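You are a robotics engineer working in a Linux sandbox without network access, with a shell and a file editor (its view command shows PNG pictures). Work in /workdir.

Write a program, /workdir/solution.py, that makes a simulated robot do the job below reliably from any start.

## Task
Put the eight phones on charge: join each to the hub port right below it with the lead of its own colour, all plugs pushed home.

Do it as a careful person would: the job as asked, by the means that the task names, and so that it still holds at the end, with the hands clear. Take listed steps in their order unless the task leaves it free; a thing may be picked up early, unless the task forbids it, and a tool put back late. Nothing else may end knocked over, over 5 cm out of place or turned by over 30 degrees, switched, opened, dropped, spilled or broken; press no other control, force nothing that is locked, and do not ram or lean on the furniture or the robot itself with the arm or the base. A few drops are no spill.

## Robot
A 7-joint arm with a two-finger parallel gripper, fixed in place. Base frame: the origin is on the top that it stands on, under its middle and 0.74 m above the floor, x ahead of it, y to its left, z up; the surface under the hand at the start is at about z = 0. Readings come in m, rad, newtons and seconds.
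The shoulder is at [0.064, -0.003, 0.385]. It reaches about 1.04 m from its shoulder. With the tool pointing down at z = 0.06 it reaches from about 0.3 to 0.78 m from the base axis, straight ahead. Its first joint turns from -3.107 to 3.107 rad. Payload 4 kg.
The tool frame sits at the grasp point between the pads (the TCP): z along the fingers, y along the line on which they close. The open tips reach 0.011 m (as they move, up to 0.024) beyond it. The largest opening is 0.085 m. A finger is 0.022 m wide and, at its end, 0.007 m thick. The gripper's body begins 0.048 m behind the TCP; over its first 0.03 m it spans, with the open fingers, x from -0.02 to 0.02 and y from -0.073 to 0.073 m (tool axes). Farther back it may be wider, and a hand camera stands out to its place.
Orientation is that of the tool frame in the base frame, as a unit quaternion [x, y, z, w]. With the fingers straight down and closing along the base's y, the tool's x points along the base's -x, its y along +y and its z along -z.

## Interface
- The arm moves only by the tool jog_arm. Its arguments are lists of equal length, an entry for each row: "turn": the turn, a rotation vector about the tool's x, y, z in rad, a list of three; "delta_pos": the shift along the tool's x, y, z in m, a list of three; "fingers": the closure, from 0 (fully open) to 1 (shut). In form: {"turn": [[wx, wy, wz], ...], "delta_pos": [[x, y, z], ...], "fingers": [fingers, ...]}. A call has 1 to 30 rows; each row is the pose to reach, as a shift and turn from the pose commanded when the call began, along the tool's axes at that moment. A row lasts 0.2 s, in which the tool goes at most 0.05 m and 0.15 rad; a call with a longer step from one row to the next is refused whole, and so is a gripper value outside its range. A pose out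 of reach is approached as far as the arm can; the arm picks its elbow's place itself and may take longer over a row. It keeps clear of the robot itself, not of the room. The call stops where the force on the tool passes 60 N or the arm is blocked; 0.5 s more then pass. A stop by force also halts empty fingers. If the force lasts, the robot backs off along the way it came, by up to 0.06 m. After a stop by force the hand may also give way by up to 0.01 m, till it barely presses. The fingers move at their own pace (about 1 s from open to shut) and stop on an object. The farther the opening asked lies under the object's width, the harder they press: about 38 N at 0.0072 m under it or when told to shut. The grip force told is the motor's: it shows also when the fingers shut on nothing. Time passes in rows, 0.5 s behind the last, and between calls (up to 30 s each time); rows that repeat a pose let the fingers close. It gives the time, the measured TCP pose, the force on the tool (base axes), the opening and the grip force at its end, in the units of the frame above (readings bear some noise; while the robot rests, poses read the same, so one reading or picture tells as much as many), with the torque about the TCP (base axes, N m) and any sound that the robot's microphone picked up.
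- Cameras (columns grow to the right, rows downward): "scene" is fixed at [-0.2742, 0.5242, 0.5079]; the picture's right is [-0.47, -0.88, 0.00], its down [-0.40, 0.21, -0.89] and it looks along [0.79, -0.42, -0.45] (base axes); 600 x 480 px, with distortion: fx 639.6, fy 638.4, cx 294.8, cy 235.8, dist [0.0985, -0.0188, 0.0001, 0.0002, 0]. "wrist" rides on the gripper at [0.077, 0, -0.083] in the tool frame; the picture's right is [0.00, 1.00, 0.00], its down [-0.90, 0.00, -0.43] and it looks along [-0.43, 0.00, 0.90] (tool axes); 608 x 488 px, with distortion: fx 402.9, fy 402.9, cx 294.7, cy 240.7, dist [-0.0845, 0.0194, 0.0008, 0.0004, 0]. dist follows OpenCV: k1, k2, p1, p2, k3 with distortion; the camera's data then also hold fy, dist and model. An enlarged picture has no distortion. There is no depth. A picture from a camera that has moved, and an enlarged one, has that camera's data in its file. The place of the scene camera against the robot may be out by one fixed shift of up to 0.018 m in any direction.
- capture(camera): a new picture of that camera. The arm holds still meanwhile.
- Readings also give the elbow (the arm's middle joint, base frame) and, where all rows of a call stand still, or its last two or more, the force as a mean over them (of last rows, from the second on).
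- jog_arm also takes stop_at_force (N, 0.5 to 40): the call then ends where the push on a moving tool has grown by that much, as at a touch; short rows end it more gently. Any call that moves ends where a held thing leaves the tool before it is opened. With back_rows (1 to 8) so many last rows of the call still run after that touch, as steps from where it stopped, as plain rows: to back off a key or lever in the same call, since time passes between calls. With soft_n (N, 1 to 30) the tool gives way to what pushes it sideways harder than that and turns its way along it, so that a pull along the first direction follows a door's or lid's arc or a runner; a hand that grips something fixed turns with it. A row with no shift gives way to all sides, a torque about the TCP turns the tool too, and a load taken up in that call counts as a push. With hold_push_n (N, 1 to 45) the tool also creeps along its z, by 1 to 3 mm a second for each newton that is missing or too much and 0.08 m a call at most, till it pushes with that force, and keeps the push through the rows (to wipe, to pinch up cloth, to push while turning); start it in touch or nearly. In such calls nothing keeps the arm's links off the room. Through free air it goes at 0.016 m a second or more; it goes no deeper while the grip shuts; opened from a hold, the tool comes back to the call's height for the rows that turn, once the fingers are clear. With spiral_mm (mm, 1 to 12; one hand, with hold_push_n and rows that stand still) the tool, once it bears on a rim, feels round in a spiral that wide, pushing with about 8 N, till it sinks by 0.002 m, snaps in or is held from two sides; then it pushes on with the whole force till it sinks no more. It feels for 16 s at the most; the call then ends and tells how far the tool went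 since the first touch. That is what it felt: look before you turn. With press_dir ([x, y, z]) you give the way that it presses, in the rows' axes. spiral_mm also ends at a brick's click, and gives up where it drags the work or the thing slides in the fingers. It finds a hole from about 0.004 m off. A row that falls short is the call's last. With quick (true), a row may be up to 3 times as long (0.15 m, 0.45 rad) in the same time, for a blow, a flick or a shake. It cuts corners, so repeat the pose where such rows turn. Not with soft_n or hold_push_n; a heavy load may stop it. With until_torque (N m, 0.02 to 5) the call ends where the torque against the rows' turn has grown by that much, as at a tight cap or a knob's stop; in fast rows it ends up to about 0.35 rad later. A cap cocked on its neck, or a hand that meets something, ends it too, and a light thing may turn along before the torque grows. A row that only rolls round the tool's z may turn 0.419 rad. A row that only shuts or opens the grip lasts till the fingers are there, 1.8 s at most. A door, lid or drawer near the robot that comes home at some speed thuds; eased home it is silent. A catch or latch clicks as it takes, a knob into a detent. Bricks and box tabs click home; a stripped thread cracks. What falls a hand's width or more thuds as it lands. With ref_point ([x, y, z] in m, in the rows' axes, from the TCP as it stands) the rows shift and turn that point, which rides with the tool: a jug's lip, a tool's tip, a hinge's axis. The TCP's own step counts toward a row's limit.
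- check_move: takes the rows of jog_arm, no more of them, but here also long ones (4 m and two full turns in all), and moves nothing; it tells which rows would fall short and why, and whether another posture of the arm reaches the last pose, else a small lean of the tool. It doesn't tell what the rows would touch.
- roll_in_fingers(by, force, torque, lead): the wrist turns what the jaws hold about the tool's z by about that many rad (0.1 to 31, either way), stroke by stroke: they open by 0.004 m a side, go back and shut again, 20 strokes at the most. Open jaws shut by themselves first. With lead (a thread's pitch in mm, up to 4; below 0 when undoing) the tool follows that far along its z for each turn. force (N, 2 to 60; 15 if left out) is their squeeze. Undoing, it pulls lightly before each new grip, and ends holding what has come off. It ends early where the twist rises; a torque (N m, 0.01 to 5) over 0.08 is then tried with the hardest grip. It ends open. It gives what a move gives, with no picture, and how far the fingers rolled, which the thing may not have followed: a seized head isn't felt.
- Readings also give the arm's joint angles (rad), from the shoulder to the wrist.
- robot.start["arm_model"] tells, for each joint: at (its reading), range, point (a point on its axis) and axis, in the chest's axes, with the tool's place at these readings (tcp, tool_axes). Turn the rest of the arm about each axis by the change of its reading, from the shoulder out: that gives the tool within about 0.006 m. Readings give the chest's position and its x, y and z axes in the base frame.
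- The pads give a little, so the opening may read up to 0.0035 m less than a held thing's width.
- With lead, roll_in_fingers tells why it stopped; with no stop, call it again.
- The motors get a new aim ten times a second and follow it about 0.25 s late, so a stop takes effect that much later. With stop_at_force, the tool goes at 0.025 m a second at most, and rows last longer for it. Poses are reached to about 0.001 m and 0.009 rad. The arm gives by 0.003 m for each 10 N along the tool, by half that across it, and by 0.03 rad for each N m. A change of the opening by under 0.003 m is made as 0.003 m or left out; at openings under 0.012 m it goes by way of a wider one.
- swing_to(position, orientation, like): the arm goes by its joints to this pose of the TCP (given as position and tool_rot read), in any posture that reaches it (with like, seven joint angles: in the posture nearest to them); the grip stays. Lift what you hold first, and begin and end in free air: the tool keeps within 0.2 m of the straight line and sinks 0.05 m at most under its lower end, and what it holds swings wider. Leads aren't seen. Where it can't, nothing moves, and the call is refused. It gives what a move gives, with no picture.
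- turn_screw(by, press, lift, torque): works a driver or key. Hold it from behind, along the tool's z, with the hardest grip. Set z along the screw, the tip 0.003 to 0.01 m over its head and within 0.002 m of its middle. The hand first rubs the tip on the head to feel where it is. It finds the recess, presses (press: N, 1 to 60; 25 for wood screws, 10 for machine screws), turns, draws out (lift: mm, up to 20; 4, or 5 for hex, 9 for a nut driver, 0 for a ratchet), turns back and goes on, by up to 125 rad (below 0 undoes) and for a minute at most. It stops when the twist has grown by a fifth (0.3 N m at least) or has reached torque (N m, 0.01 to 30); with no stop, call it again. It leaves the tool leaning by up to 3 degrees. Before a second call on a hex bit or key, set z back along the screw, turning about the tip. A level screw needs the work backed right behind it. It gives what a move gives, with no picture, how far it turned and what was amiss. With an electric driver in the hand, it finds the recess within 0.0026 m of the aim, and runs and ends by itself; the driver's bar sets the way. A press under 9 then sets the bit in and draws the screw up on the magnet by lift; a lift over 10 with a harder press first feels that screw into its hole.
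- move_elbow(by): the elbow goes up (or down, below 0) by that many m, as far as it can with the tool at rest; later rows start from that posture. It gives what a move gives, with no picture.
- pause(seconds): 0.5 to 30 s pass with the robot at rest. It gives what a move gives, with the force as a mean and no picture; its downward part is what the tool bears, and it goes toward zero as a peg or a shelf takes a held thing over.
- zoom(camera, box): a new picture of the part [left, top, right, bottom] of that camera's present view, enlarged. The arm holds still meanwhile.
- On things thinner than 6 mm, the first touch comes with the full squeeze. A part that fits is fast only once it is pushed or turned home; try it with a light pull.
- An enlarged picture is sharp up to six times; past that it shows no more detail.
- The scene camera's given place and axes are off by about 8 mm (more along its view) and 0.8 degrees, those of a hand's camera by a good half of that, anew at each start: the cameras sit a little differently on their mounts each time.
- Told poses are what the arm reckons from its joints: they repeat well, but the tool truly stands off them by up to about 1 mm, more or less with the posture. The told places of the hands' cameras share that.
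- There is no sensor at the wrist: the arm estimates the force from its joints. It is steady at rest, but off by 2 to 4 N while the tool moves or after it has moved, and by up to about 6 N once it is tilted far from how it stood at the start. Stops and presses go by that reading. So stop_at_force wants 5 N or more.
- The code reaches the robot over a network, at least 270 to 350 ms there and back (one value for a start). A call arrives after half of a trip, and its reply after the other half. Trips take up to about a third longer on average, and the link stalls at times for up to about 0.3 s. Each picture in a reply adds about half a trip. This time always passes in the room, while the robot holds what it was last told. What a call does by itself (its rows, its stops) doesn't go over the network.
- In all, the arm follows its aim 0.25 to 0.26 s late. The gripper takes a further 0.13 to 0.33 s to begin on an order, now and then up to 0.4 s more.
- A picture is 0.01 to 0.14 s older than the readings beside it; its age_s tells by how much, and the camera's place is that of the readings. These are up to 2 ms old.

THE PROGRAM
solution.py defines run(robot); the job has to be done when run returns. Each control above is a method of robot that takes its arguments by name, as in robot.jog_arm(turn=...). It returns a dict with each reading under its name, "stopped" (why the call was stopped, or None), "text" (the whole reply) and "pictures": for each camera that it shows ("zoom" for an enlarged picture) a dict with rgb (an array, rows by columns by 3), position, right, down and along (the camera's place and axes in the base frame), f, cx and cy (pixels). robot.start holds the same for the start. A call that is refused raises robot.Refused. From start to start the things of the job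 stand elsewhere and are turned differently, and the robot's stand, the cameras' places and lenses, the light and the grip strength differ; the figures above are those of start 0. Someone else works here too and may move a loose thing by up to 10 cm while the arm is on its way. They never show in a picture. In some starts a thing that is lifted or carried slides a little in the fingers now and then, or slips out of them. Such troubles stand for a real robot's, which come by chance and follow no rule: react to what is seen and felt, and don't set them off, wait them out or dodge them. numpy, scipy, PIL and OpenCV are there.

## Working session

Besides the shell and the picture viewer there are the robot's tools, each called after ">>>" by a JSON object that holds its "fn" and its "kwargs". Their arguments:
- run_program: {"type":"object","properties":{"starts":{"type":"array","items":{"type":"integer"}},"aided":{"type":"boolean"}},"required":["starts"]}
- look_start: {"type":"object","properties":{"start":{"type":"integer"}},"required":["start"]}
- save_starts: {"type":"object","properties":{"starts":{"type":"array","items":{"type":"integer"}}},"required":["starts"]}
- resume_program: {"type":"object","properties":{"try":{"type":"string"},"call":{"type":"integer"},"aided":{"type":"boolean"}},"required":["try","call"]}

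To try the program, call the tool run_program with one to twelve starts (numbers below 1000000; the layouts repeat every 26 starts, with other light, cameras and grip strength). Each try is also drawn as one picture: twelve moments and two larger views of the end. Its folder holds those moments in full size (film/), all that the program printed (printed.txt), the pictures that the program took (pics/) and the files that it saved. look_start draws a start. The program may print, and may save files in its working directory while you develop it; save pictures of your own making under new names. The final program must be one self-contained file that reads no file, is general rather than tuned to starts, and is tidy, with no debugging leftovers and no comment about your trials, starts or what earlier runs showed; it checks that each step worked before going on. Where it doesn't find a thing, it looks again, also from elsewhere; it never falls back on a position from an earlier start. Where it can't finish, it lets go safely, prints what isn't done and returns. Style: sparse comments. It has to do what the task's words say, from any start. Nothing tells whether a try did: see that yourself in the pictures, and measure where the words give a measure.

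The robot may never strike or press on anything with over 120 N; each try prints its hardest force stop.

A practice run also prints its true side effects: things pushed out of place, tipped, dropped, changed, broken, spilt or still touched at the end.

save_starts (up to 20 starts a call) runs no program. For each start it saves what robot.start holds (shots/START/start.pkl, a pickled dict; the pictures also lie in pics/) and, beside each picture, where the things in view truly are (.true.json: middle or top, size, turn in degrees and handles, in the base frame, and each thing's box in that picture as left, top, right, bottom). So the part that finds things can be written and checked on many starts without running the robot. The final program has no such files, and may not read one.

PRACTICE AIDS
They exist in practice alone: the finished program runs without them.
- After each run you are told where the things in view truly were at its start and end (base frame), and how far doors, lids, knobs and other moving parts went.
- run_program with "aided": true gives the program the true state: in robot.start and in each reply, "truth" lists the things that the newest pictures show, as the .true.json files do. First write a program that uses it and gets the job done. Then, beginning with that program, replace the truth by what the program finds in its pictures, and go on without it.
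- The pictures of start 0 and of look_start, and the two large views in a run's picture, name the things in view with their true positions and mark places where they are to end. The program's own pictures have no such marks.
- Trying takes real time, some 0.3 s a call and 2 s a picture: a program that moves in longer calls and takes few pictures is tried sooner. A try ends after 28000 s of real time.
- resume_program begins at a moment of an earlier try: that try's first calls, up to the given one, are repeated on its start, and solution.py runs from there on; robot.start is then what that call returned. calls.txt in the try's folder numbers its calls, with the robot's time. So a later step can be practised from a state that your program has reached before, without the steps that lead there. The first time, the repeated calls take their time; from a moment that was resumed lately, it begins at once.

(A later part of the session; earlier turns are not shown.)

```bash
cd /workdir && cat src/d_hand.py
```

```text
# Taking, laying down and plugging in

SLACK = 0.007
TILTS = np.arange(-0.5, 0.66, 0.05)
TURNS = sorted(np.arange(-9, 10) * 0.05, key=abs)
DOWNWARD = np.array([[0.0, 0.0, 0.06], [0.0, 0.0, 0.018]])
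SIDEWAYS = np.array([[0.035, 0.0, 0.06], [0.035, 0.0, 0.02], [0.03, 0.0, 0.0105], [0.02, 0.0, 0.0105],
                     [0.01, 0.0, 0.0105], [0.0, 0.0, 0.0105], [0.0, 0.0, 0.0105]])
BRUSH_PATH = np.array([[0.0, -0.03, 0.0], [0.028, -0.03, 0.0], [0.028, -0.004, 0.0], [-0.006, -0.004, 0.0]])
LAY_PATH = np.array([[0.015, -0.01, 0.22], [0.015, -0.01, 0.16], [0.015, -0.04, 0.14],
                     [0.015, -0.12, 0.07], [0.015, -0.1, 0.02], [0.0, 0.0, 0.0]])


def seat(kind, port):
    return Plug(kind, port - BODY / 2 * Y)


def grip_point(plug, tilt):
    """Where the TCP stands when the very tips of the pads hold the plug by its sides."""
    rise = FINGER_HALF * np.sin(tilt)
    tip = [0, max(rise, 0) - 0.0083, 0.001 + abs(rise) - plug.kind.height / 2]
    return plug.centre + plug_axes(plug) @ (tip - TIP_SHUT * tool_axes(0, tilt)[:, 2])


def obstacles(plugged):
    """Points on the hub, on the rack and round the plugs in their ports, with what lies under them."""
    section = [(-0.002, 0.01), (-0.002, 0.049), (0.053, 0.049), (0.053, 0.1), (0.12, 0.11)]
    points = [grid([-0.045, y, z], 0.01 * X, 0, 56, 1)[0] for start, end in zip(section, section[1:])
              for y, z in np.linspace(start, end, 8)]
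    for plug in plugged:
        for side in (-1, 1):
            corner = plug.centre + [side * (plug.kind.width / 2 + 0.002), -0.024, 0.005]
            points.append(grid(corner, 0.008 * Y, -0.009 * Z, 5, 4).reshape(-1, 3))
    return np.vstack(points)


def collides(plug, tilt, points):
    """Whether the hand or its camera would touch any of the points while it grips the plug."""
    x, y, z = ((points - grip_point(plug, tilt)) @ tool_axes(plug.yaw, tilt - plug.pitch)).T
    jaw = (plug.kind.width + SLACK) / 2
    levels = [-0.08, -0.048, -0.025, -0.012, 0.004, 0.024]
    depth = np.interp(z, levels, [0.035, 0.02, 0.015, 0.012, 0.011, 0.011], right=0)
    width = np.interp(z, levels, [0.068, 0.06, jaw + 0.036, jaw + 0.018, jaw + 0.012, jaw + 0.008])
    camera = (z < -0.06) & (np.abs(x - 0.05) < 0.05) & (np.abs(y) < 0.045)
    return bool((camera | ((np.abs(x) < depth) & (np.abs(y) < width))).any())


class Hand:
    def __init__(self, arm, palette):
        self.arm, self.palette = arm, palette
        self.held, self.tilt, self.offset = None, 0.0, np.zeros(3)
        self.obstacles = obstacles([])

    def strain(self, plug, tilt):
        return self.arm.stretch(grip_point(plug, tilt), tool_axes(plug.yaw, tilt - plug.pitch))

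    def can_hold(self, plug, tilt):
        return self.strain(plug, tilt) < 0.015 and not collides(plug, tilt, self.obstacles)

    def best_tilt(self, *plugs):
        """The most comfortable tilt at which the hand can hold every one of these, or None."""
        def discomfort(tilt):
            return abs(tilt - 0.15) + 12 * sum(max(self.strain(plug, tilt) + 0.025, 0) for plug in plugs)

        return next((tilt for tilt in sorted(TILTS, key=discomfort)
                     if all(self.can_hold(plug, tilt) for plug in plugs)), None)

    def within_grasp(self, plug, goal):
        """The plug, turned as little as the arm's reach demands of the closing pads; or None."""
        turned = (plug._replace(yaw=plug.yaw + turn) for turn in TURNS)
        return next((plug for plug in turned if self.best_tilt(plug, goal) is not None), None)

    def tilt_for(self, *plugs):
        tilt = self.best_tilt(*plugs)
        if tilt is None:
            raise Setback('the hand cannot get at it')
        return tilt

    def pose(self, centre, yaw=0.0):
        """The tool's pose that puts the held thing there, level."""
        return centre - tool_axes(yaw, self.tilt) @ self.offset, self.arm.wound(yaw, centre), self.tilt

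    def rise(self, height, **options):
        arm = self.arm
        if arm.aim[2] < height - 0.005:
            arm.travel((np.append(arm.aim[:2], height), arm.yaw, arm.tilt), **options)

    def go(self, spot, yaw, tilt):
        """Move the empty hand, high above everything if it has far to go."""
        arm = self.arm
        if np.linalg.norm((arm.aim - spot)[:2]) > 0.12 or abs(arm.yaw - yaw) > 0.6:
            self.rise(0.15)
            arm.travel((np.append(spot[:2], max(spot[2], 0.15)), yaw, tilt), (spot, yaw, tilt))
        else:
            arm.travel((spot, yaw, tilt))

    def hover(self, plug, tilt):
        """Stand over a plug, so that the camera sees it from behind."""
        yaw = self.arm.wound(plug.yaw, plug.centre)
        self.go(plug.centre + 0.115 * Z + (0.018 - 0.07 * tilt) * heading(yaw), yaw, tilt)

    def take(self, k, plug, goal):
        """Measure a loose plug from beside and behind, and grip it as its goal requires."""
        arm = self.arm
        arm.set_opening(0.05)
        yaw = arm.wound(plug.yaw, plug.centre)
        beside = min((plug.centre + 0.135 * Z + side * leftward(yaw) for side in (-0.1, 0.1)),
                     key=lambda spot: max(arm.stretch(spot, tool_axes(yaw, 0.15)), -0.02) + 0.01 * spot[1])
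        self.go(beside, yaw, 0.15)
        seen = find_plug(arm.look(), self.palette, k, plug.kind, plug.centre, 0.015) or plug
        closeups = [Closeup(arm.zoom(seen.centre), self.palette, k)]
        note('side', seen is not plug)
        plug = max((fit_pose(closeups, guess._replace(yaw=guess.yaw + turn))
                    for guess in (seen, plug) for turn in (0, np.pi)), key=lambda fit: fit.score)
        note('side', plug.score)
        if plug.score < 0.68:
            raise Setback('the plug is no longer there')
        target = self.within_grasp(plug, goal) or plug
        self.hover(target, self.tilt_for(target, goal))
        closeups.append(Closeup(arm.zoom(plug.centre), self.palette, k))
        plug = fit_pose(closeups, plug)
        note('close', k, plug.kind.name, plug.centre - k * PITCH * X, 'yaw %.0f pitch %.0f score %.2f' % (np.degrees(plug.yaw), np.degrees(plug.pitch), plug.score), check(arm, k, plug))
        if plug.score < 0.74:
            raise Setback('the plug does not show clearly')
        target = self.within_grasp(plug, goal) or plug
        note('turn', target.yaw - plug.yaw)
        # Pads that turn a plug as they close also squeeze it forward.
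        turn = abs(target.yaw - plug.yaw)
        squeezed = target._replace(centre=target.centre + 0.007 * turn * heading(target.yaw))
        if self.grip(squeezed, self.tilt_for(target, goal), wider=0.015 * turn) > 0.002:
            raise Setback('a finger has landed on something')
        return target

    def take_cord(self, k, cord, lead, *goals, wider=0.0):
        tilt = self.tilt_for(cord, *goals)
        self.arm.set_opening(0.05)
        self.hover(cord, tilt)
        shift = find_shift(self.arm.look(), self.palette, k, lead)
        if shift is None:
            raise Setback('the lead is no longer there')
        self.grip(cord._replace(centre=cord.centre + shift), tilt, wider=wider)

    def take_from_port(self, plug, from_side):
        """Grip a plug that is in its port; coming from the side brushes the neighbour's loop off it."""
        tilt = self.tilt_for(plug)
        self.arm.set_opening(0.05)
        self.hover(plug, tilt)
        self.grip(plug, tilt, shift=-0.003 * Y - 0.004 * Z, approach=SIDEWAYS if from_side else DOWNWARD)

    def grip(self, plug, tilt, shift=0.0, wider=0.0, approach=DOWNWARD):
        """Close the fingers on a plug or cable. Returns how far the hand was deflected."""
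        arm = self.arm
        point = grip_point(plug, tilt) + shift
        attitude = arm.wound(plug.yaw, plug.centre), tilt - plug.pitch
        arm.set_opening(max(plug.kind.width + SLACK, 0.013) + wider)
        arm.travel(*[(point + offset, *attitude) for offset in approach], step=0.02)
        arm.travel((point, *attitude), step=0.005, stop_at_force=12)
        if np.linalg.norm(arm.position - point) > 0.003:
            raise Setback('the hand did not get there')
        arm.set_opening(0)
        arm.move(arm.aim, hold=3, loaded=True)
        note('grip', plug.kind.name, arm.width, 'tilt %.2f strain %.3f' % (tilt, self.strain(plug, tilt)), arm.force, (arm.position - point) * 1000, np.round(arm.reading['joint angles'], 1))
        if plug.kind is not CORD and abs(arm.width - plug.kind.width) > 0.0015:
            raise Setback('the plug is not square in the fingers')
        self.held, self.tilt = plug.kind, arm.tilt + plug.pitch
        self.offset = (plug.centre - arm.position) @ arm.axes * [1, 0, 1]
        return np.linalg.norm(arm.position - point)

    def open_slightly(self):
        arm = self.arm
        arm.set_opening(max(arm.width + SLACK, 0.013))
        arm.move(arm.aim, hold=3, loaded=True)
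        arm.resync()

    def release(self):
        arm, self.held = self.arm, None
        self.open_slightly()
        arm.move(np.append(arm.aim[:2], max(arm.aim[2] + 0.04, 0.13)), step=0.02)

    def set_down(self):
        arm = self.arm
        tips = TIP_SHUT * np.cos(self.tilt) + FINGER_HALF * abs(np.sin(self.tilt))
        floor = floor_at(arm.position + arm.axes @ self.offset)
        height = floor + max(self.pose(self.held.height / 2 * Z)[0][2], tips) + 0.001
        arm.move(np.append(arm.aim[:2], height), step=0.006, stop_at_force=8, loaded=True)
        self.release()

    def let_go(self, spot=None):
        """Put down whatever is still held; a plug goes to the spot if that is near."""
        arm = self.arm
        if self.held is None or arm.width < 0.0005 or 'left the tool' in (arm.reading['stopped'] or ''):
            return self.release()
        if spot and self.held is not CORD and np.linalg.norm((arm.aim - spot.origin)[:2]) < 0.17:
            there, yaw, tilt = self.pose(spot.origin + 0.02 * Z, spot.yaw)
            x, y, z = arm.aim
            back = np.array([x, min(y - 0.015, there[1] + 0.03), max(z, there[2] - 0.01)])
            arm.follow([(back, arm.aim_axes), (there, tool_axes(yaw, tilt))],
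                       step=0.01, stop_at_force=20, loaded=True)
        self.set_down()

    def pull_out(self):
        """Draw the held plug just clear of its port, and away from the neighbour's loop."""
        arm = self.arm
        out = arm.position - (self.held.nose + 0.008) * Y
        arm.travel((out, 0.0, self.tilt), (out + 0.015 * X, 0.0, self.tilt), step=0.005, stop_at_force=25)

    def carry(self, centre, yaw):
        """Bring a hanging lead to a place, keeping well back from the hub on the way."""
        arm = self.arm
        goal, yaw, tilt = self.pose(centre, yaw)
        back = [np.array([x, min(y, -0.13), z]) for x, y, z in (arm.aim, goal)]
        arm.travel((back[0], arm.yaw, tilt), (back[1], yaw, tilt), (goal, yaw, tilt), step=0.03)

    def lay_at_hub(self, goal):
        """Let the lead hang from its wide plug, then lay it down as a U on the way to the port."""
        first, *rest = goal.centre - 0.025 * Y + LAY_PATH
        self.rise(0.27, step=0.025)
        self.carry(first, 0.0)
        self.arm.travel(*map(self.pose, rest), step=0.015)

    def lift_to_port(self, plug, goal):
        """Bring a plug that lies nearby to the front of its port."""
        front = goal.centre - 0.028 * Y + 0.002 * Z
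        x, y, z = plug.centre
        y = min(y - 0.005, front[1])
        self.arm.travel(self.pose([x, y, z + 0.025], plug.yaw),
                        self.pose([0.8 * x + 0.2 * front[0], y, front[2]], plug.yaw / 2),
                        self.pose(front), step=0.015)

    def drag(self, cord, shift, turn=0.0):
        self.arm.travel(*[self.pose(cord.centre + 0.008 * Z + share * shift, cord.yaw + share ** 2 * turn)
                          for share in (0, 0.5, 1)], step=0.015)
        self.set_down()

    def move_by_bend(self, spot):
        """Let a lead hang from its bend, and lay it down with the bend at the spot."""
        yaw = spot.yaw + np.pi / 2
        self.rise(0.2, step=0.02)
        self.carry(spot.out([0, 0.12, 0.18]), yaw)
        path = ([0, 0.12, 0.14], [0, 0.08, 0.115], [0, 0.02, 0.06], [0, 0, 0.02])
        self.arm.travel(*[self.pose(spot.out(point), yaw) for point in path], step=0.015)
        self.set_down()

    def push(self, home, regrip=True):
        """Push the held plug straight at its port, ever harder; True if it went in."""
        arm, nose = self.arm, self.held.nose
        rest, snapped, short = arm.force, False, (home - arm.position)[1]
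        for force in (5, 9, 13, 17, 21, 25, 28):
            aim = home - np.clip(short - 0.002, 0, nose - 0.002) * Y + arm.give(force * Y)
            if not arm.move(aim, step=0.003, hold=1, loaded=True):
                raise Setback(arm.reading['stopped'])
            snapped |= 'snap' in arm.reading['text']
            push, short = (rest - arm.force)[1], (home - arm.position)[1]
            note('  push', force, round(push, 1), round(short * 1000, 1), snapped, np.round((arm.position - home)[::2] * 1000, 1), np.round((rest - arm.force)[::2], 1))
            if (push > 10 and short > nose - 0.0016) or (push > 18 and short < -0.0005) or short < -0.004:
                break
        arm.move(arm.position, step=0.004, hold=1, loaded=True)
        if snapped or 'snap' in arm.reading['text']:
            return True
        if short < 0.002 and regrip:
            if not self.holds_fast():
                raise Setback('the plug has shifted in the fingers')
            self.shift_grip(home - 0.0035 * Y - 0.003 * Z)
            self.push(home - 0.003 * Z, regrip=False)
        return short < 0.002

    def shift_grip(self, point):
        """Take a fresh hold of a plug that has stuck in its port and slid between the fingers."""
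        arm = self.arm
        note('EV regrip')
        self.open_slightly()
        arm.travel((point, 0.0, self.tilt), step=0.004, hold=1)
        arm.set_opening(0)
        arm.move(arm.aim, hold=3, loaded=True)

    def holds_fast(self):
        """Whether the held plug withstands a light pull."""
        arm, start = self.arm, self.arm.position
        pull = arm.give(-6 * Y)
        arm.move(start + pull, step=0.003, hold=2, loaded=True)
        followed = (arm.position - start)[1] / pull[1]
        note('EV pull', followed)
        arm.move(start, step=0.003, hold=1, loaded=True)
        return followed < 0.6

    def insert(self, goal):
        """Sight the port past the held plug and plug it in; after a miss, feel all round."""
        arm, nose = self.arm, self.held.nose
        home = self.pose(goal.centre)[0]
        aside = 0.5 * (arm.outlook().origin - arm.position)[0]
        arm.travel((home + [aside, -nose - 0.012, -0.004], 0.0, self.tilt), step=0.006, hold=1)
        port = find_port(arm.zoom(mouth(goal)), mouth(goal), goal.kind.opening, 0.004)
        note('sight', None if port is None else np.round((port - mouth(goal)) * 1000, 1), self.tilt)
        if port is not None:
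            home += port - mouth(goal)
        else:
            # The last lead's loop may hang over the port: brush it aside.
            arm.travel(*[(point, 0.0, self.tilt) for point in home - nose * Y + BRUSH_PATH], step=0.008)
        for offset in (0 * Z, Z, -Z, X, -X):
            front = home + 0.0025 * offset - (nose + 0.004) * Y
            for _ in range(2):
                arm.travel((front, 0.0, self.tilt), step=0.006, hold=1)
            note('before', check(arm, None, Plug(self.held, arm.position + arm.axes @ self.offset), look=True))
            if self.push(home + 0.0025 * offset):
                return True
            arm.move(front, step=0.004, loaded=True)
        return False
```

```bash
cd /workdir && cat src/c_leads.py
```

```text
# Finding plugs and cables

Kind = namedtuple('Kind', 'name width height nose nose_width nose_height opening')
WIDE = Kind('wide', 0.016, 0.008, 0.0085, 0.012, 0.0045, HUB_OPENING)
SMALL = Kind('small', 0.012, 0.007, 0.006, 0.0082, 0.003, PHONE_OPENING)
CORD = Kind('cable', 0.004, 0.004, 0.0, 0.0, 0.0, None)
Plug = namedtuple('Plug', 'kind centre yaw pitch colour score', defaults=(0.0, 0.0, None, 0.0))
Lead = namedtuple('Lead', 'plugs cable points radii shown support')
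BODY = 0.0215
CABLE = 0.216
CABLE_STEP = 0.004


def heading(yaw):
    return np.stack([-np.sin(yaw), np.cos(yaw), np.zeros_like(yaw)], -1)


def leftward(yaw):
    return heading(yaw + np.pi / 2)


def tail(plug):
    return plug.centre - (BODY / 2 + 0.006) * heading(plug.yaw)


def mouth(plug):
    return plug.centre + BODY / 2 * heading(plug.yaw)


def floor_at(point):
    return HUB_TOP if point[1] > 0 else 0.0


def best_of(plugs):
    return max(plugs.values(), key=lambda plug: plug.score)


def shade_distance(image, colour, darkest, lightest):
    """Distance of each pixel from the colour, seen in any light between two factors."""
    factor = np.clip((image * colour).sum(-1) / ((colour * colour).sum(-1) + 1), darkest, lightest)
    return np.linalg.norm(image - factor[..., None] * colour, axis=-1)


class Palette:
    """The phones' colours, each in every strength of light and sheen."""

    def __init__(self, colours):
        colours = self.colours = np.array(colours) * [0.96, 1.0, 1.08]
        light = colours[colours.min(1).argmax()]
        self.table = np.zeros((PORTS, 64, 64, 64), np.float32)
        gain, sheen = np.mgrid[0.8:3.0:150j, 0:1:40j].reshape(2, -1, 1)
        for k, colour in enumerate(colours):
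            shades = np.minimum(gain * colour + sheen * np.minimum(0.3 * gain, 0.6) * light, 255)
            shades = shades[shades.min(1) < 256 * (colour.min() / light.min()) ** 0.25]
            elsewhere = np.ones((64, 64, 64), bool)
            elsewhere[tuple((shades // 4).astype(int).T)] = False
            self.table[k] = 4 * ndimage.distance_transform_edt(elsewhere)

    def gap(self, image, k=slice(None)):
        red, green, blue = np.moveaxis(np.asarray(image).astype(int) // 4, -1, 0)
        return self.table[k, red, green, blue]

    def top_gaps(self, colour):
        """The gaps for a plug's top, which gets more light than the phones' sides."""
        too_dark = 1.2 * np.linalg.norm(self.colours, axis=1) - np.linalg.norm(colour)
        return self.gap(colour) + 0.5 * np.maximum(too_dark, 0)

    def likeness(self, image, k, ground):
        """Near 1 where a pixel has the k-th colour rather than that of the ground."""
        unmixed = np.clip(image + 0.3 * (image - ground), 0, 255)
        gap = np.minimum(self.gap(image, k), self.gap(unmixed, k) + 2) + 4
        contrast = shade_distance(image, ground, 0.55, 1.1)
        return contrast ** 3 / (contrast ** 3 + (1.5 * gap) ** 3 + 20 ** 3) / (1 + (gap / 30) ** 4)


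def plug_templates(kind, yaws, lean, offsets):
    """Weights for the top's own colour and for that colour in shade, at each yaw.

    The offsets lie in the plane of the plug's top; lean is how far its foot appears shifted.
    """
    cos, sin = np.cos(yaws, dtype=np.float32)[:, None], np.sin(yaws, dtype=np.float32)[:, None]
    u, v = (cos * offsets[0] + sin * offsets[1]), (cos * offsets[1] - sin * offsets[0])
    lean = lean.astype(np.float32) / 2
    du, dv = (cos * lean[0] + sin * lean[1]), (cos * lean[1] - sin * lean[0])
    half, end = kind.width / 2, BODY / 2
    off_top = np.maximum(np.abs(u) - half, np.abs(v) - end)
    across, along = np.abs(u - du), v - dv
    off_body = np.maximum(across - half - np.abs(du), np.abs(along) - end - np.abs(dv))
    off_nose = np.maximum(across - kind.nose_width / 2, np.abs(along - end - kind.nose / 2) - kind.nose / 2)
    off_tail = np.maximum(across - 0.002, np.abs(along + end + 0.007) - 0.007)

    def within(distance):
        return np.clip(0.5 - distance / 0.001, 0, 1)

    def share(weight):
        return weight / (weight.sum(1, keepdims=True) + 1e-6)

    nose = within(off_nose + 0.0005) * within(0.0005 - off_top)
    boot = within(off_tail + 0.0005) * within(-off_body)
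    around = (within(np.minimum(off_body - 0.003, off_tail - 0.005)) * within(-off_body)
              * within(0.001 - off_nose) * within(0.0015 - off_tail))
    beyond = within(np.maximum(across - 0.003, np.abs(along - end - kind.nose - 0.003) - 0.002))
    return (0.45 * share(within(off_top)) - 0.2 * share(nose),
            0.35 * share(within(off_body)) + 0.2 * share(boot) - 0.8 * share(around) - 0.1 * share(beyond))


def fit_plugs(view, palette, seed, floor):
    """The best fit of each kind of plug to the patch of even colour at the seed."""
    res, half, reach = 0.001, 28, 7
    yaws = np.arange(-np.pi, np.pi, np.pi / 24)
    size, top = 2 * (half + reach) + 1, np.array([seed[0], seed[1], floor + 0.0075])
    patch = view.sample(grid(top - (half + reach) * res * (X + Y), res * X, res * Y, size, size))
    core = slice(half + reach - 2, half + reach + 3)
    colour = np.median(patch[core, core], (0, 1))
    ground = np.median(patch[::2, ::2], (0, 1))
    gaps = palette.top_gaps(colour)
    if gaps.min() > 25:
        return {}
    shaded = palette.likeness(patch, gaps.argmin(), ground)
    own = shaded / (1 + (shade_distance(patch, colour, 0.88, 1.12) / (12 + 0.06 * colour.max())) ** 4)
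    if shaded[core, core].mean() < 0.35:
        return {}
    windows = [np.lib.stride_tricks.sliding_window_view(layer, (2 * half + 1,) * 2)
               .reshape((2 * reach + 1) ** 2, -1).astype(np.float32) for layer in (own, shaded)]
    offsets = (np.indices((2 * half + 1,) * 2).reshape(2, -1)[::-1] - half).astype(np.float32) * res
    sight = top - view.origin
    fits = {}
    for kind in (WIDE, SMALL):
        weights = plug_templates(kind, yaws, sight * kind.height / sight[2], offsets)
        score = (windows[0] @ weights[0].T + windows[1] @ weights[1].T) / shaded[core, core].mean()
        place, turn = np.unravel_index(score.argmax(), score.shape)
        shift = (np.array(divmod(place, 2 * reach + 1)) - reach)[::-1] * res
        centre = np.append(top[:2] + shift, floor + kind.height / 2)
        plug = fit_outline(view, Plug(kind, centre, float(yaws[turn]), colour=colour))
        fits[kind] = plug._replace(score=(plug.score + float(score.max())) / 2)
    return fits


def plug_edges(kind, eye):
    """Points on a plug's outline as seen from the eye, and their outward directions; plug axes."""
    half, end, top = kind.width / 2 - 0.0003, BODY / 2, kind.height / 2
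    nose, tip, thin = kind.nose_width / 2, end + kind.nose, kind.height / 4
    rear = top if eye[1] > -end else -top
    edges = [([0.0015 - half, end, top if eye[1] < end else thin], X, kind.width - 0.003, Y, 6),
             ([0.0015 - nose, tip, thin if eye[1] < tip else -thin], X, kind.nose_width - 0.003, Y, 4)]
    for side in (-1, 1):
        level = 1 if side * eye[0] < half else -1
        edges += [([side * half, 0.002 - end, level * top], Y, BODY - 0.004, side * X, 8),
                  ([side * nose, end + 0.003, level * thin], Y, kind.nose - 0.0045, side * X, 3),
                  ([side * 0.0038, 0.0008 - end, rear], side * X, half - 0.005, -Y, 2),
                  ([side * 0.002, -end - 0.009, 0], Y, 0.004, side * X, 2)]
    return np.array([[start + t * along, outward] for start, along, length, outward, count in edges
                     for t in np.linspace(0, length, count)]).transpose(1, 0, 2)


def edge_profiles(view, points, outward, steps):
    """How sharply the colour changes along each outward line, against the sharpest change nearby."""
    lines = view.sample(points[:, None] + steps[:, None] * outward[:, None])
    slope = np.linalg.norm(ndimage.gaussian_filter1d(lines, 2, axis=1, order=1, mode='nearest'), axis=2)
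    return slope / (ndimage.maximum_filter1d(slope, 17, axis=1) + 1.5)


def fit_outline(view, plug):
    """Move a plug in its own plane until its outline lies on the picture's edges."""
    steps = np.linspace(-0.006, 0.006, 49)
    for reach, swing in ((0.003, 0.15), (0.001, 0.04)):
        axes = turn_z(plug.yaw)
        points, outward = plug_edges(plug.kind, (view.origin - plug.centre) @ axes)
        profiles = edge_profiles(view, plug.centre + points @ axes.T, outward @ axes.T, steps)
        moves = np.mgrid[-1:1:13j, -1:1:13j, -1:1:11j].reshape(3, -1).T * [reach, reach, swing]
        shifts = moves @ [outward[:, 0], outward[:, 1], np.cross(points, outward)[:, 2]]
        where = np.stack(np.broadcast_arrays((shifts - steps[0]) / 0.00025, np.arange(len(points))), -1)
        score = read(profiles, where).mean(1)
        move = moves[score.argmax()]
        plug = plug._replace(centre=plug.centre + axes[:, :2] @ move[:2], yaw=float(wrap(plug.yaw + move[2])))
    return plug._replace(score=float(score.max()))


class TableMap:
    """The table or the hub from above, pieced together from the views with least glare and slant."""

    RES = 0.001

    def __init__(self, views, palette, low=(-0.16, -0.5), high=(0.64, 0.0)):
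        self.views, self.palette, self.low = views, palette, np.array(low)
        self.floor = floor_at(self.low + high)
        columns, rows = np.round((np.array(high) - low) / self.RES).astype(int)
        coarse = grid([*(self.low + 1.5 * self.RES), self.floor + 0.003], 4 * self.RES * X, 4 * self.RES * Y,
                      columns // 4, rows // 4)
        size = (4 * (columns // 4), 4 * (rows // 4))
        self.rgb = np.zeros((size[1], size[0], 3), np.float32)
        self.ground = self.rgb.copy()
        self.source = np.full(size[::-1], -1)
        least = np.full(size[::-1], 50.0)
        for i, view in enumerate(views):
            rgb = read(view.rgb, cv2.resize(view.project(coarse), size))
            small = cv2.resize(rgb, coarse.shape[1::-1], interpolation=cv2.INTER_AREA)
            ground = cv2.medianBlur(small.astype(np.uint8), 15).astype(np.float32)
            clear = view.clear(coarse).astype(np.uint8)
            sight = coarse - view.origin
            slant = np.linalg.norm(sight, axis=-1) ** 2 / view.origin[2]
            glare = np.log(cv2.GaussianBlur(small.min(2), (0, 0), 4, sigmaY=2.5) + 20)
            border = np.maximum(1 - cv2.distanceTransform(clear, cv2.DIST_L2, 3) / 7, 0)
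            cost = cv2.resize(np.log(slant) + 3 * glare + 2 * border + 100 * (1.0 - clear), size)
            better = cost < least
            least[better], self.source[better] = cost[better], i
            self.rgb[better], self.ground[better] = rgb[better], cv2.resize(ground, size)[better]
        self.seen = self.source >= 0
        red = self.ground[..., 0]
        self.wood = (red > self.ground.max(2) - 3) & (red > 0.45 * np.median(red[self.seen]))
        self.off_wood = ndimage.distance_transform_edt(~self.wood).astype(np.float32) * self.RES
        self.bare = np.float32(self.off_wood < 0.015)

    def pixels(self, points):
        return (np.asarray(points)[..., :2] - self.low) / self.RES

    def likeness(self, k):
        likeness = self.palette.likeness(self.rgb, k, self.ground)
        return cv2.GaussianBlur(likeness, (0, 0), 1.0) * (0.25 + 0.75 * self.bare)

    def candidates(self):
        mean = cv2.blur(self.rgb, (8, 8))
        spread = np.sqrt(np.maximum(cv2.blur(self.rgb ** 2, (8, 8)) - mean ** 2, 0).sum(2))
        contrast = shade_distance(mean, self.ground, 0.7, 1.15)
        strength = cv2.GaussianBlur(contrast / (spread + 6), (0, 0), 1.5) * self.seen
        seeds = np.argwhere((strength == cv2.dilate(strength, np.ones((11, 11)))) & (strength > 0.9)
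                            & (contrast > 15))
        fits = [fit_plugs(self.views[self.source[row, column]], self.palette,
                          self.low + self.RES * np.array([column, row]), self.floor)
                for row, column in sorted(seeds, key=lambda seed: -strength[tuple(seed)])[:120]]
        found = []
        for fit in sorted(filter(None, fits), key=lambda fit: -best_of(fit).score):
            if all(np.linalg.norm(best_of(fit).centre - best_of(other).centre) > 0.011 for other in found):
                found.append(fit)
        return found

    def leads(self, colours):
        """The plugs and the cable of each of these colours, as far as they show."""
        fits = self.candidates()
        slots = [(k, kind) for k in range(PORTS) for kind in (WIDE, SMALL)]
        merit = np.zeros((len(slots), len(fits) + len(slots)))
        for j, fit in enumerate(fits):
            gaps = self.palette.top_gaps(fit[WIDE].colour)
            least = 0.72 - 0.2 * read(self.bare, self.pixels([fit[WIDE].centre]))[0]
            merit[:, j] = [fit[kind].score - least - 0.005 * gaps[k] - 0.015 * (gaps[k] - gaps.min())
                           for k, kind in slots]
        chosen = {slots[i]: fits[j][slots[i][1]]
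                  for i, j in zip(*linear_sum_assignment(merit, maximize=True)) if merit[i, j] > 0}
        leads = {}
        for k in colours:
            likeness = self.likeness(k)
            plugs = [plug for (j, _), plug in chosen.items() if j == k]
            traces = [self.trace(likeness, plugs)] if plugs else []
            if not traces or len(traces[0].plugs) < 2:
                merits = merit[2 * k:2 * k + 2, :len(fits)].max(0)
                ends = [best_of(fits[j]) for j in np.argsort(-merits)[:4] if merits[j] > -0.3]
                traces += [self.trace(likeness, [end._replace(yaw=wrap(end.yaw + turn))])
                           for end in ends for turn in (0, np.pi)]
            lead = max(traces, key=lambda trace: trace.support, default=None)
            if lead and (len(lead.plugs) == 2 or lead.support > 0.2):
                leads[k] = lead
        return leads

    def overlap(self, plug):
        """How far a finger beside the plug would come down among the other things on the table."""
        fingers = plug.centre + np.outer([-1, 1], (plug.kind.width / 2 + 0.011) * leftward(plug.yaw))
        return read(self.off_wood, self.pixels(np.minimum(fingers, [np.inf, -0.04, 0]))).max()

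    def trace(self, likeness, plugs):
        """Follow the cable from the better plug; a doubtful plug that it does not reach is dropped."""
        ridges = cv2.morphologyEx(likeness, cv2.MORPH_TOPHAT, np.ones((9, 9)))
        ridges[[0, -1]] = ridges[:, [0, -1]] = 0
        first, *others = sorted(plugs, key=lambda plug: -plug.score)
        turns = np.linspace(-0.42, 0.42, 13)
        paths = (tail(first) + np.outer(np.linspace(-0.002, 0.002, 5), leftward(first.yaw)))[:, None]
        yaw, gain = np.full(5, first.yaw + np.pi), np.zeros(5)

        def overshoot(points, left):
            return sum(np.clip(np.linalg.norm(points - tail(other), axis=-1) - left, 0, 0.03)
                       for other in others)

        for left in np.arange(CABLE - CABLE_STEP, -1e-6, -CABLE_STEP):
            yaws = yaw[:, None] + turns
            ahead = paths[:, -1:] + CABLE_STEP * heading(yaws)
            gains = (gain[:, None] + read(ridges, self.pixels(ahead)) - 2.5 * turns ** 2).ravel()
            ahead = ahead.reshape(-1, 3)
            order = np.argsort(120 * overshoot(ahead, left) - gains)[:2500]
            cells = np.round(ahead[order] / 0.002) @ [1e6, 1e3, 0] + np.round(yaws.ravel()[order] / 0.2)
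            keep = order[np.sort(np.unique(cells, return_index=True)[1])[:500]]
            paths = np.concatenate([paths[keep // len(turns)], ahead[keep, None]], 1)
            yaw, gain = yaws.ravel()[keep], gains[keep]
        cable = paths[np.argmax(gain - 400 * overshoot(paths[:, -1], 0))]
        plugs = [first] + [plug for plug in others if plug.score > 0.66 or overshoot(cable[-1], 0) < 0.02]
        cable = cable if first.kind is WIDE else cable[::-1]
        bodies = [plug.centre + np.outer(np.arange(-3, 5) * 0.004, heading(plug.yaw)) for plug in plugs]
        points = np.vstack([cable] + bodies)
        radii = np.repeat([0.002] + [plug.kind.width / 2 for plug in plugs], [len(cable)] + [8] * len(plugs))
        shown = read(likeness, self.pixels(points))
        shown /= np.median(shown[:len(cable)]) + 0.05
        shown[len(cable):].reshape(-1, 8)[:, -2:] = 1
        support = np.sqrt(read(ridges, self.pixels(cable))).mean() ** 2
        plugs = {plug.kind: plug for plug in plugs}
        return Lead(plugs, cable, points[:, :2], radii, np.minimum(shown, 1), support)


def find_plug(view, palette, k, kind, near, radius):
    """The plug of the k-th colour and of that kind that lies near a place, or None."""
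    found = []
    for fit in TableMap([view], palette, near[:2] - radius - 0.04, near[:2] + radius + 0.04).candidates():
        plug, gaps = fit[kind], palette.top_gaps(fit[kind].colour)
        distance = np.linalg.norm((plug.centre - near)[:2])
        on_floor = plug.centre[1] > 0 if floor_at(near) else plug.centre[1] < -0.012
        if distance < radius and on_floor and gaps[k] < gaps.min() + 6 and plug.score > 0.56:
            found.append(plug._replace(score=2 * plug.score - best_of(fit).score - distance / 2))
    return max(found, key=lambda plug: plug.score, default=None)


def find_shift(view, palette, k, lead):
    """How far a cable now lies from its trace, or None if it is no longer about there."""
    points = lead.cable[view.clear(lead.cable) & (lead.shown[:len(lead.cable)] > 0.4)] * [1, 1, 0] + 0.002 * Z
    if len(points) < 10:
        return None
    shifts = grid([-0.006, -0.006, 0], 0.001 * X, 0.001 * Y, 13, 13).reshape(-1, 3)
    colours = view.sample(points + shifts[:, None])
    score = palette.likeness(colours, k, np.median(colours, (0, 1))).mean(1)
    note('shift', score.max(), np.median(score))
    return shifts[score.argmax()] if score.max() > np.median(score) + 0.15 else None


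# Measuring a plug in enlarged pictures

def plug_axes(plug):
    return Rotation.from_euler('ZX', [plug.yaw, -plug.pitch]).as_matrix()


def silhouette(kind, eye):
    """Points on a plug's silhouette, their outward directions, and which are not on the metal nose."""
    edges = [([0, -BODY / 2 - back, 0], Y, side * X, 0.0024, True)
             for side in (-1, 1) for back in (0.004, 0.0055, 0.007)]
    for middle, size, radius, painted in (
            (np.zeros(3), [kind.width, BODY, kind.height], 0.0012, True),
            ((BODY + kind.nose) / 2 * Y, [kind.nose_width, kind.nose, kind.nose_height], 0.0, False)):
        half = np.array(size) / 2
        for signs in np.array(list(np.ndindex(3, 3, 3))) - 1:
            if np.abs(signs).sum() == 2 and (signs * (eye - middle) > half).sum() == 1:
                along = 1.0 - np.abs(signs)
                reach = half @ along - 0.001
                edges += [(middle + signs * (half - radius) + t * along, along, signs, radius, painted)
                          for t in np.linspace(-reach, reach, int(reach / 0.0009) + 1)]
    points, along, side, radius, painted = map(np.array, zip(*edges))
    outward = np.cross(along, eye - points)
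    outward *= np.sign((outward * side).sum(1))[:, None] / np.linalg.norm(outward, axis=1)[:, None]
    behind_boot = (np.abs(points[:, 1] + BODY / 2) < 0.002) & (np.abs(points[:, 0]) < 0.004)
    behind_body = np.abs(points[:, 1] - BODY / 2 - 0.0012) < 0.0015
    shown = ~(behind_boot | behind_body)
    return (points + radius[:, None] * outward)[shown], outward[shown], painted[shown]


class Closeup:
    """An enlarged view, for matching the silhouette of a plug of the k-th colour."""

    def __init__(self, view, palette, k):
        rgb = cv2.GaussianBlur(view.rgb.astype(np.float32), (0, 0), 1.2)
        likeness = palette.likeness(rgb, k, np.median(rgb[::8, ::8], (0, 1)))
        self.view, self.layers = view, np.dstack([np.sqrt(rgb), likeness]).astype(np.float32)

    def match(self, kind, centres, axes, blur, with_nose=True):
        """A score for each of many poses that lie close together."""
        view = self.view
        points, outward, painted = silhouette(kind, (view.origin - centres[0]) @ axes[0])
        at = view.project(centres[:, None] + points @ axes.transpose(0, 2, 1))
        step = view.project(centres[0] + (points + blur * outward) @ axes[0].T) - at[0]
        change = read(self.layers, at - step) - read(self.layers, at + step)
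        edge = np.linalg.norm(change[..., :3], axis=2)
        return (edge / (edge + 0.8) + 0.5 * painted * change[..., 3])[:, painted | with_nose].mean(1)


def fit_pose(closeups, plug):
    """Fit the place and attitude of a plug that lies loose, by ever narrower sampling."""
    random, kind, floor = np.random.default_rng(0), plug.kind, floor_at(plug.centre)
    feet = np.array([[0, -BODY / 2, -kind.height / 2], [0, BODY / 2, -kind.height / 2],
                     [0, BODY / 2 + kind.nose, -kind.nose_height / 2]])
    centre, attitude = plug.centre + 0.0005 * Z, plug_axes(plug._replace(pitch=0.08))
    spread = np.diag([0.0015, 0.003, 0.0012, 0.13, 0.06, 0.08])
    for blur in (0.0015, 0.0012, 0.001, 0.0007, 0.0005, 0.0004, 0.0003, 0.0003):
        moves = np.vstack([np.zeros(6), random.standard_normal((round(blur * 1.5e6), 6)) @ spread])
        centres = centre + moves[:, :3] @ attitude.T
        axes = attitude @ Rotation.from_rotvec(moves[:, 3:]).as_matrix()
        score = np.mean([closeup.match(kind, centres, axes, blur) for closeup in closeups], 0)
        lowest = centres[:, 2] + (axes[:, 2] @ feet.T).min(1) - floor
        best = moves[np.argsort(score - 40 * np.minimum(np.abs(lowest), 0.002))[-len(moves) // 16:]]
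        move, spread = best.mean(0), 1.15 * np.linalg.cholesky(np.cov(best.T)).T
        centre, attitude = centre + attitude @ move[:3], attitude @ Rotation.from_rotvec(move[3:]).as_matrix()
    yaw, lift, _ = Rotation.from_matrix(attitude).as_euler('ZXY')
    centre[2] = max(centre[2] - 0.001, floor - (feet @ attitude[2]).min())
    return plug._replace(centre=centre, yaw=float(yaw), pitch=-float(lift), score=float(score.max()))


def standoff(closeup, seated):
    """How far a plug stands out from its seat in a port, or None if the port is empty."""
    shifts = np.mgrid[-0.002:0.002:17j, 0.002:-0.009:45j, 0:0:1j].reshape(3, -1).T
    score = closeup.match(seated.kind, seated.centre + shifts, np.eye(3)[None], 0.0004, with_nose=False)
    gaping = find_port(closeup.view, mouth(seated), seated.kind.opening, 0.003) is not None
    note('standoff', seated.kind.name, round(float(score.max()), 2), round(float(np.median(score)), 2), shifts[score.argmax()] * 1000, gaping)
    if gaping or score.max() < (0.62 if seated.kind is WIDE else 0.53):
        return None
    return -shifts[score.argmax(), 1]
```

```bash
cd /workdir; cat dg.sh lx.sh; cat src/dev.py; cat build.py
```

```text
#!/bin/bash
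# dg.sh run_start : one line per port
awk '/=== port/{printf "\n %s k%s ",$1,$4} /EV cannot/{gsub(/[][(),]|array/," "); printf "C(%.0f,%.0f,%.0f) ",$4*1000,$5*1000,$7*57.3} /EV draw/{printf "D%s ",$4} /EV unplug/{printf "U "} /heard: pop/{printf "%s ",($0~/pop, pop/)?"PP":"P"} / park /{printf "%s%s ",substr($4,1,1),$3} /close . small/{gsub(/[][]/," "); printf "S(%.0f,%.0f,%s) ",$5*1000,$6*1000,$9} /SETBACK/{printf "<%s %s> ",$1,substr($0,length($0)-14,14)} /EV (regrip|press)/{printf "%s ",$3} /heard: thud/{printf "THUD "} /passed|60 N/{printf "FORCE "}' runs/$1/log.txt | cut -c1-${2:-600}; echo
#!/bin/bash
# lx.sh run from to
awk -F'[[|]' -v a=$2 -v b=$3 '$2+0>=a && $2+0<=b' runs/$1/log.txt | grep -v "shift\|before *$\|before no\|side True" | sed 's/np.float64//g; s/\([0-9]\.[0-9]\)000/\1/g; s/  */ /g' | cut -c1-${4:-150} | awk '$2=="push"{printf "%s/%s ", $4,$5; p=1; next} {if(p)print ""; p=0; print}'


import pickle, time, traceback
np.set_printoptions(precision=4, suppress=True, linewidth=200)
_LOG = []
def note(*a):
    if not _LOG: _LOG.append(open('log.txt', 'w'))
    print('[%d|%d]' % (Spy.calls, Spy.pics), *[('%.4f' % x if isinstance(x, (float, np.floating)) else x) for x in a], file=_LOG[0], flush=True)
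class Spy:
    calls = 0; pics = 0; truth = None
    def __init__(s, robot): s._r = robot; s.start = robot.start; s.Refused = robot.Refused
    def __getattr__(s, name):
        def call(**kw):
            o = getattr(s._r, name)(**kw); Spy.calls += 1
            if o.get('truth'): Spy.truth = o['truth']
            if o.get('stopped') or 'heard' in o['text']: note('  !', name, o.get('stopped'), [l for l in o['text'].split('\n') if 'heard' in l])
            return o
        return call
def keep(arm, view, tag=''):
    Spy.pics += 1
    p = dict(view.picture); p['png'] = cv2.imencode('.jpg', p.pop('rgb')[:, :, ::-1], [cv2.IMWRITE_JPEG_QUALITY, 97, cv2.IMWRITE_JPEG_SAMPLING_FACTOR, cv2.IMWRITE_JPEG_SAMPLING_FACTOR_444])[1]
    p.update(frame=(arm.frame.origin, arm.frame.yaw), mount=arm.mount_error, truth=Spy.truth, width=arm.width)
    pickle.dump(p, open('p%03d.pkl' % Spy.pics, 'wb')); return view
_look = Arm.look
Arm.look = lambda s, *a, **k: keep(s, _look(s, *a, **k))
_zoom = Arm.zoom
Arm.zoom = lambda s, *a, **k: keep(s, _zoom(s, *a, **k))
NAMES = 'red yellow blue white green purple orange black'.split()
def check(arm, k, plug, look=False):
    """error of a plug estimate against the truth, plug axes, mm"""
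    if look and Spy.truth: arm.look()
    if plug is None or not Spy.truth or plug.kind is CORD: return ''
    ts = [t for t in Spy.truth if t['name'].startswith(plug.kind.name) and (k is None or NAMES[k] in t['name'])]
    if not ts: return 'no truth'
    t = min(ts, key=lambda t: np.linalg.norm(arm.frame.into(t['centre']) - plug.centre))
    yaw = wrap(np.radians(t['yaw']) - arm.frame.yaw)
    if np.linalg.norm(arm.frame.into(t['centre']) - plug.centre) > 0.04: return 'no truth'
    e = (arm.frame.into(t['centre']) - plug.centre) @ turn_z(plug.yaw) - (0.00025 * Y if plug.kind is WIDE else -0.001 * Y)
    return 'TRUE%s dyaw %.0f tilt %s' % (np.round(e * 1000, 1), np.degrees(wrap(yaw - plug.yaw)), t['tilt'])
def picture(tm, leads, k=1.0):
    im = np.clip(tm.rgb, 0, 255).astype(np.uint8)[:, :, ::-1].copy()
    px = lambda p: np.round((tm.pixels(p) + .5) * k).astype(np.int32)
    for l in leads.values():
        for q, v in zip(px(l.cable), l.shown): cv2.circle(im, tuple(q), 1, (255, 255, 0) if v > .4 else (255, 0, 255), -1)
        for p in l.plugs.values():
            R = turn_z(p.yaw); w = p.kind.width / 2
            cv2.polylines(im, [px(p.centre + np.array([[-w, -.011, 0], [w, -.011, 0], [w, .011, 0], [0, .02, 0], [-w, .011, 0]]) @ R.T)], True, (255, 0, 255) if p.kind is WIDE else (255, 255, 0), 1)
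    im = im[::-1].copy()
    for j, l in leads.items():
        for p in l.plugs.values():
            q = px(p.centre); cv2.putText(im, '%s%.0f' % ('RYBWGPOK'[j], p.score * 100), (q[0] - 14, im.shape[0] - q[1] - int(22 * k)), 0, .4, (0, 0, 0), 1)
    cv2.imwrite('map%03d.jpg' % Spy.pics, im); return 'map%03d' % Spy.pics
import sys,glob,re,ast
# usage: build.py dev [mainfile] | final
parts=sorted(glob.glob('src/[a-z]_*.py'))
if sys.argv[1]=='dev':
    s=''.join(open(f).read() for f in parts)+open('src/dev.py').read()
    if len(sys.argv)>2: s+='\n\n'+open(sys.argv[2]).read()
    s+='''

_run = run
def run(robot):
    try: _run(Spy(robot))
    except BaseException as e:
        note(traceback.format_exc()); print('CRASH', repr(e)[:200])
'''
else:
    s=''.join(open(f).read() for f in parts)
    lines=s.split('\n'); drop=set()
    for n in ast.walk(ast.parse(s)):
        if isinstance(n,ast.Expr) and isinstance(n.value,ast.Call) and getattr(n.value.func,'id','')=='note':
            drop|=set(range(n.lineno-1,n.end_lineno))
    s='\n'.join(l for i,l in enumerate(lines) if i not in drop)
    assert 'note(' not in s
compile(s,'solution.py','exec')
open('solution.py','w').write(s); print(len(s.split('\n')),'lines')
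```

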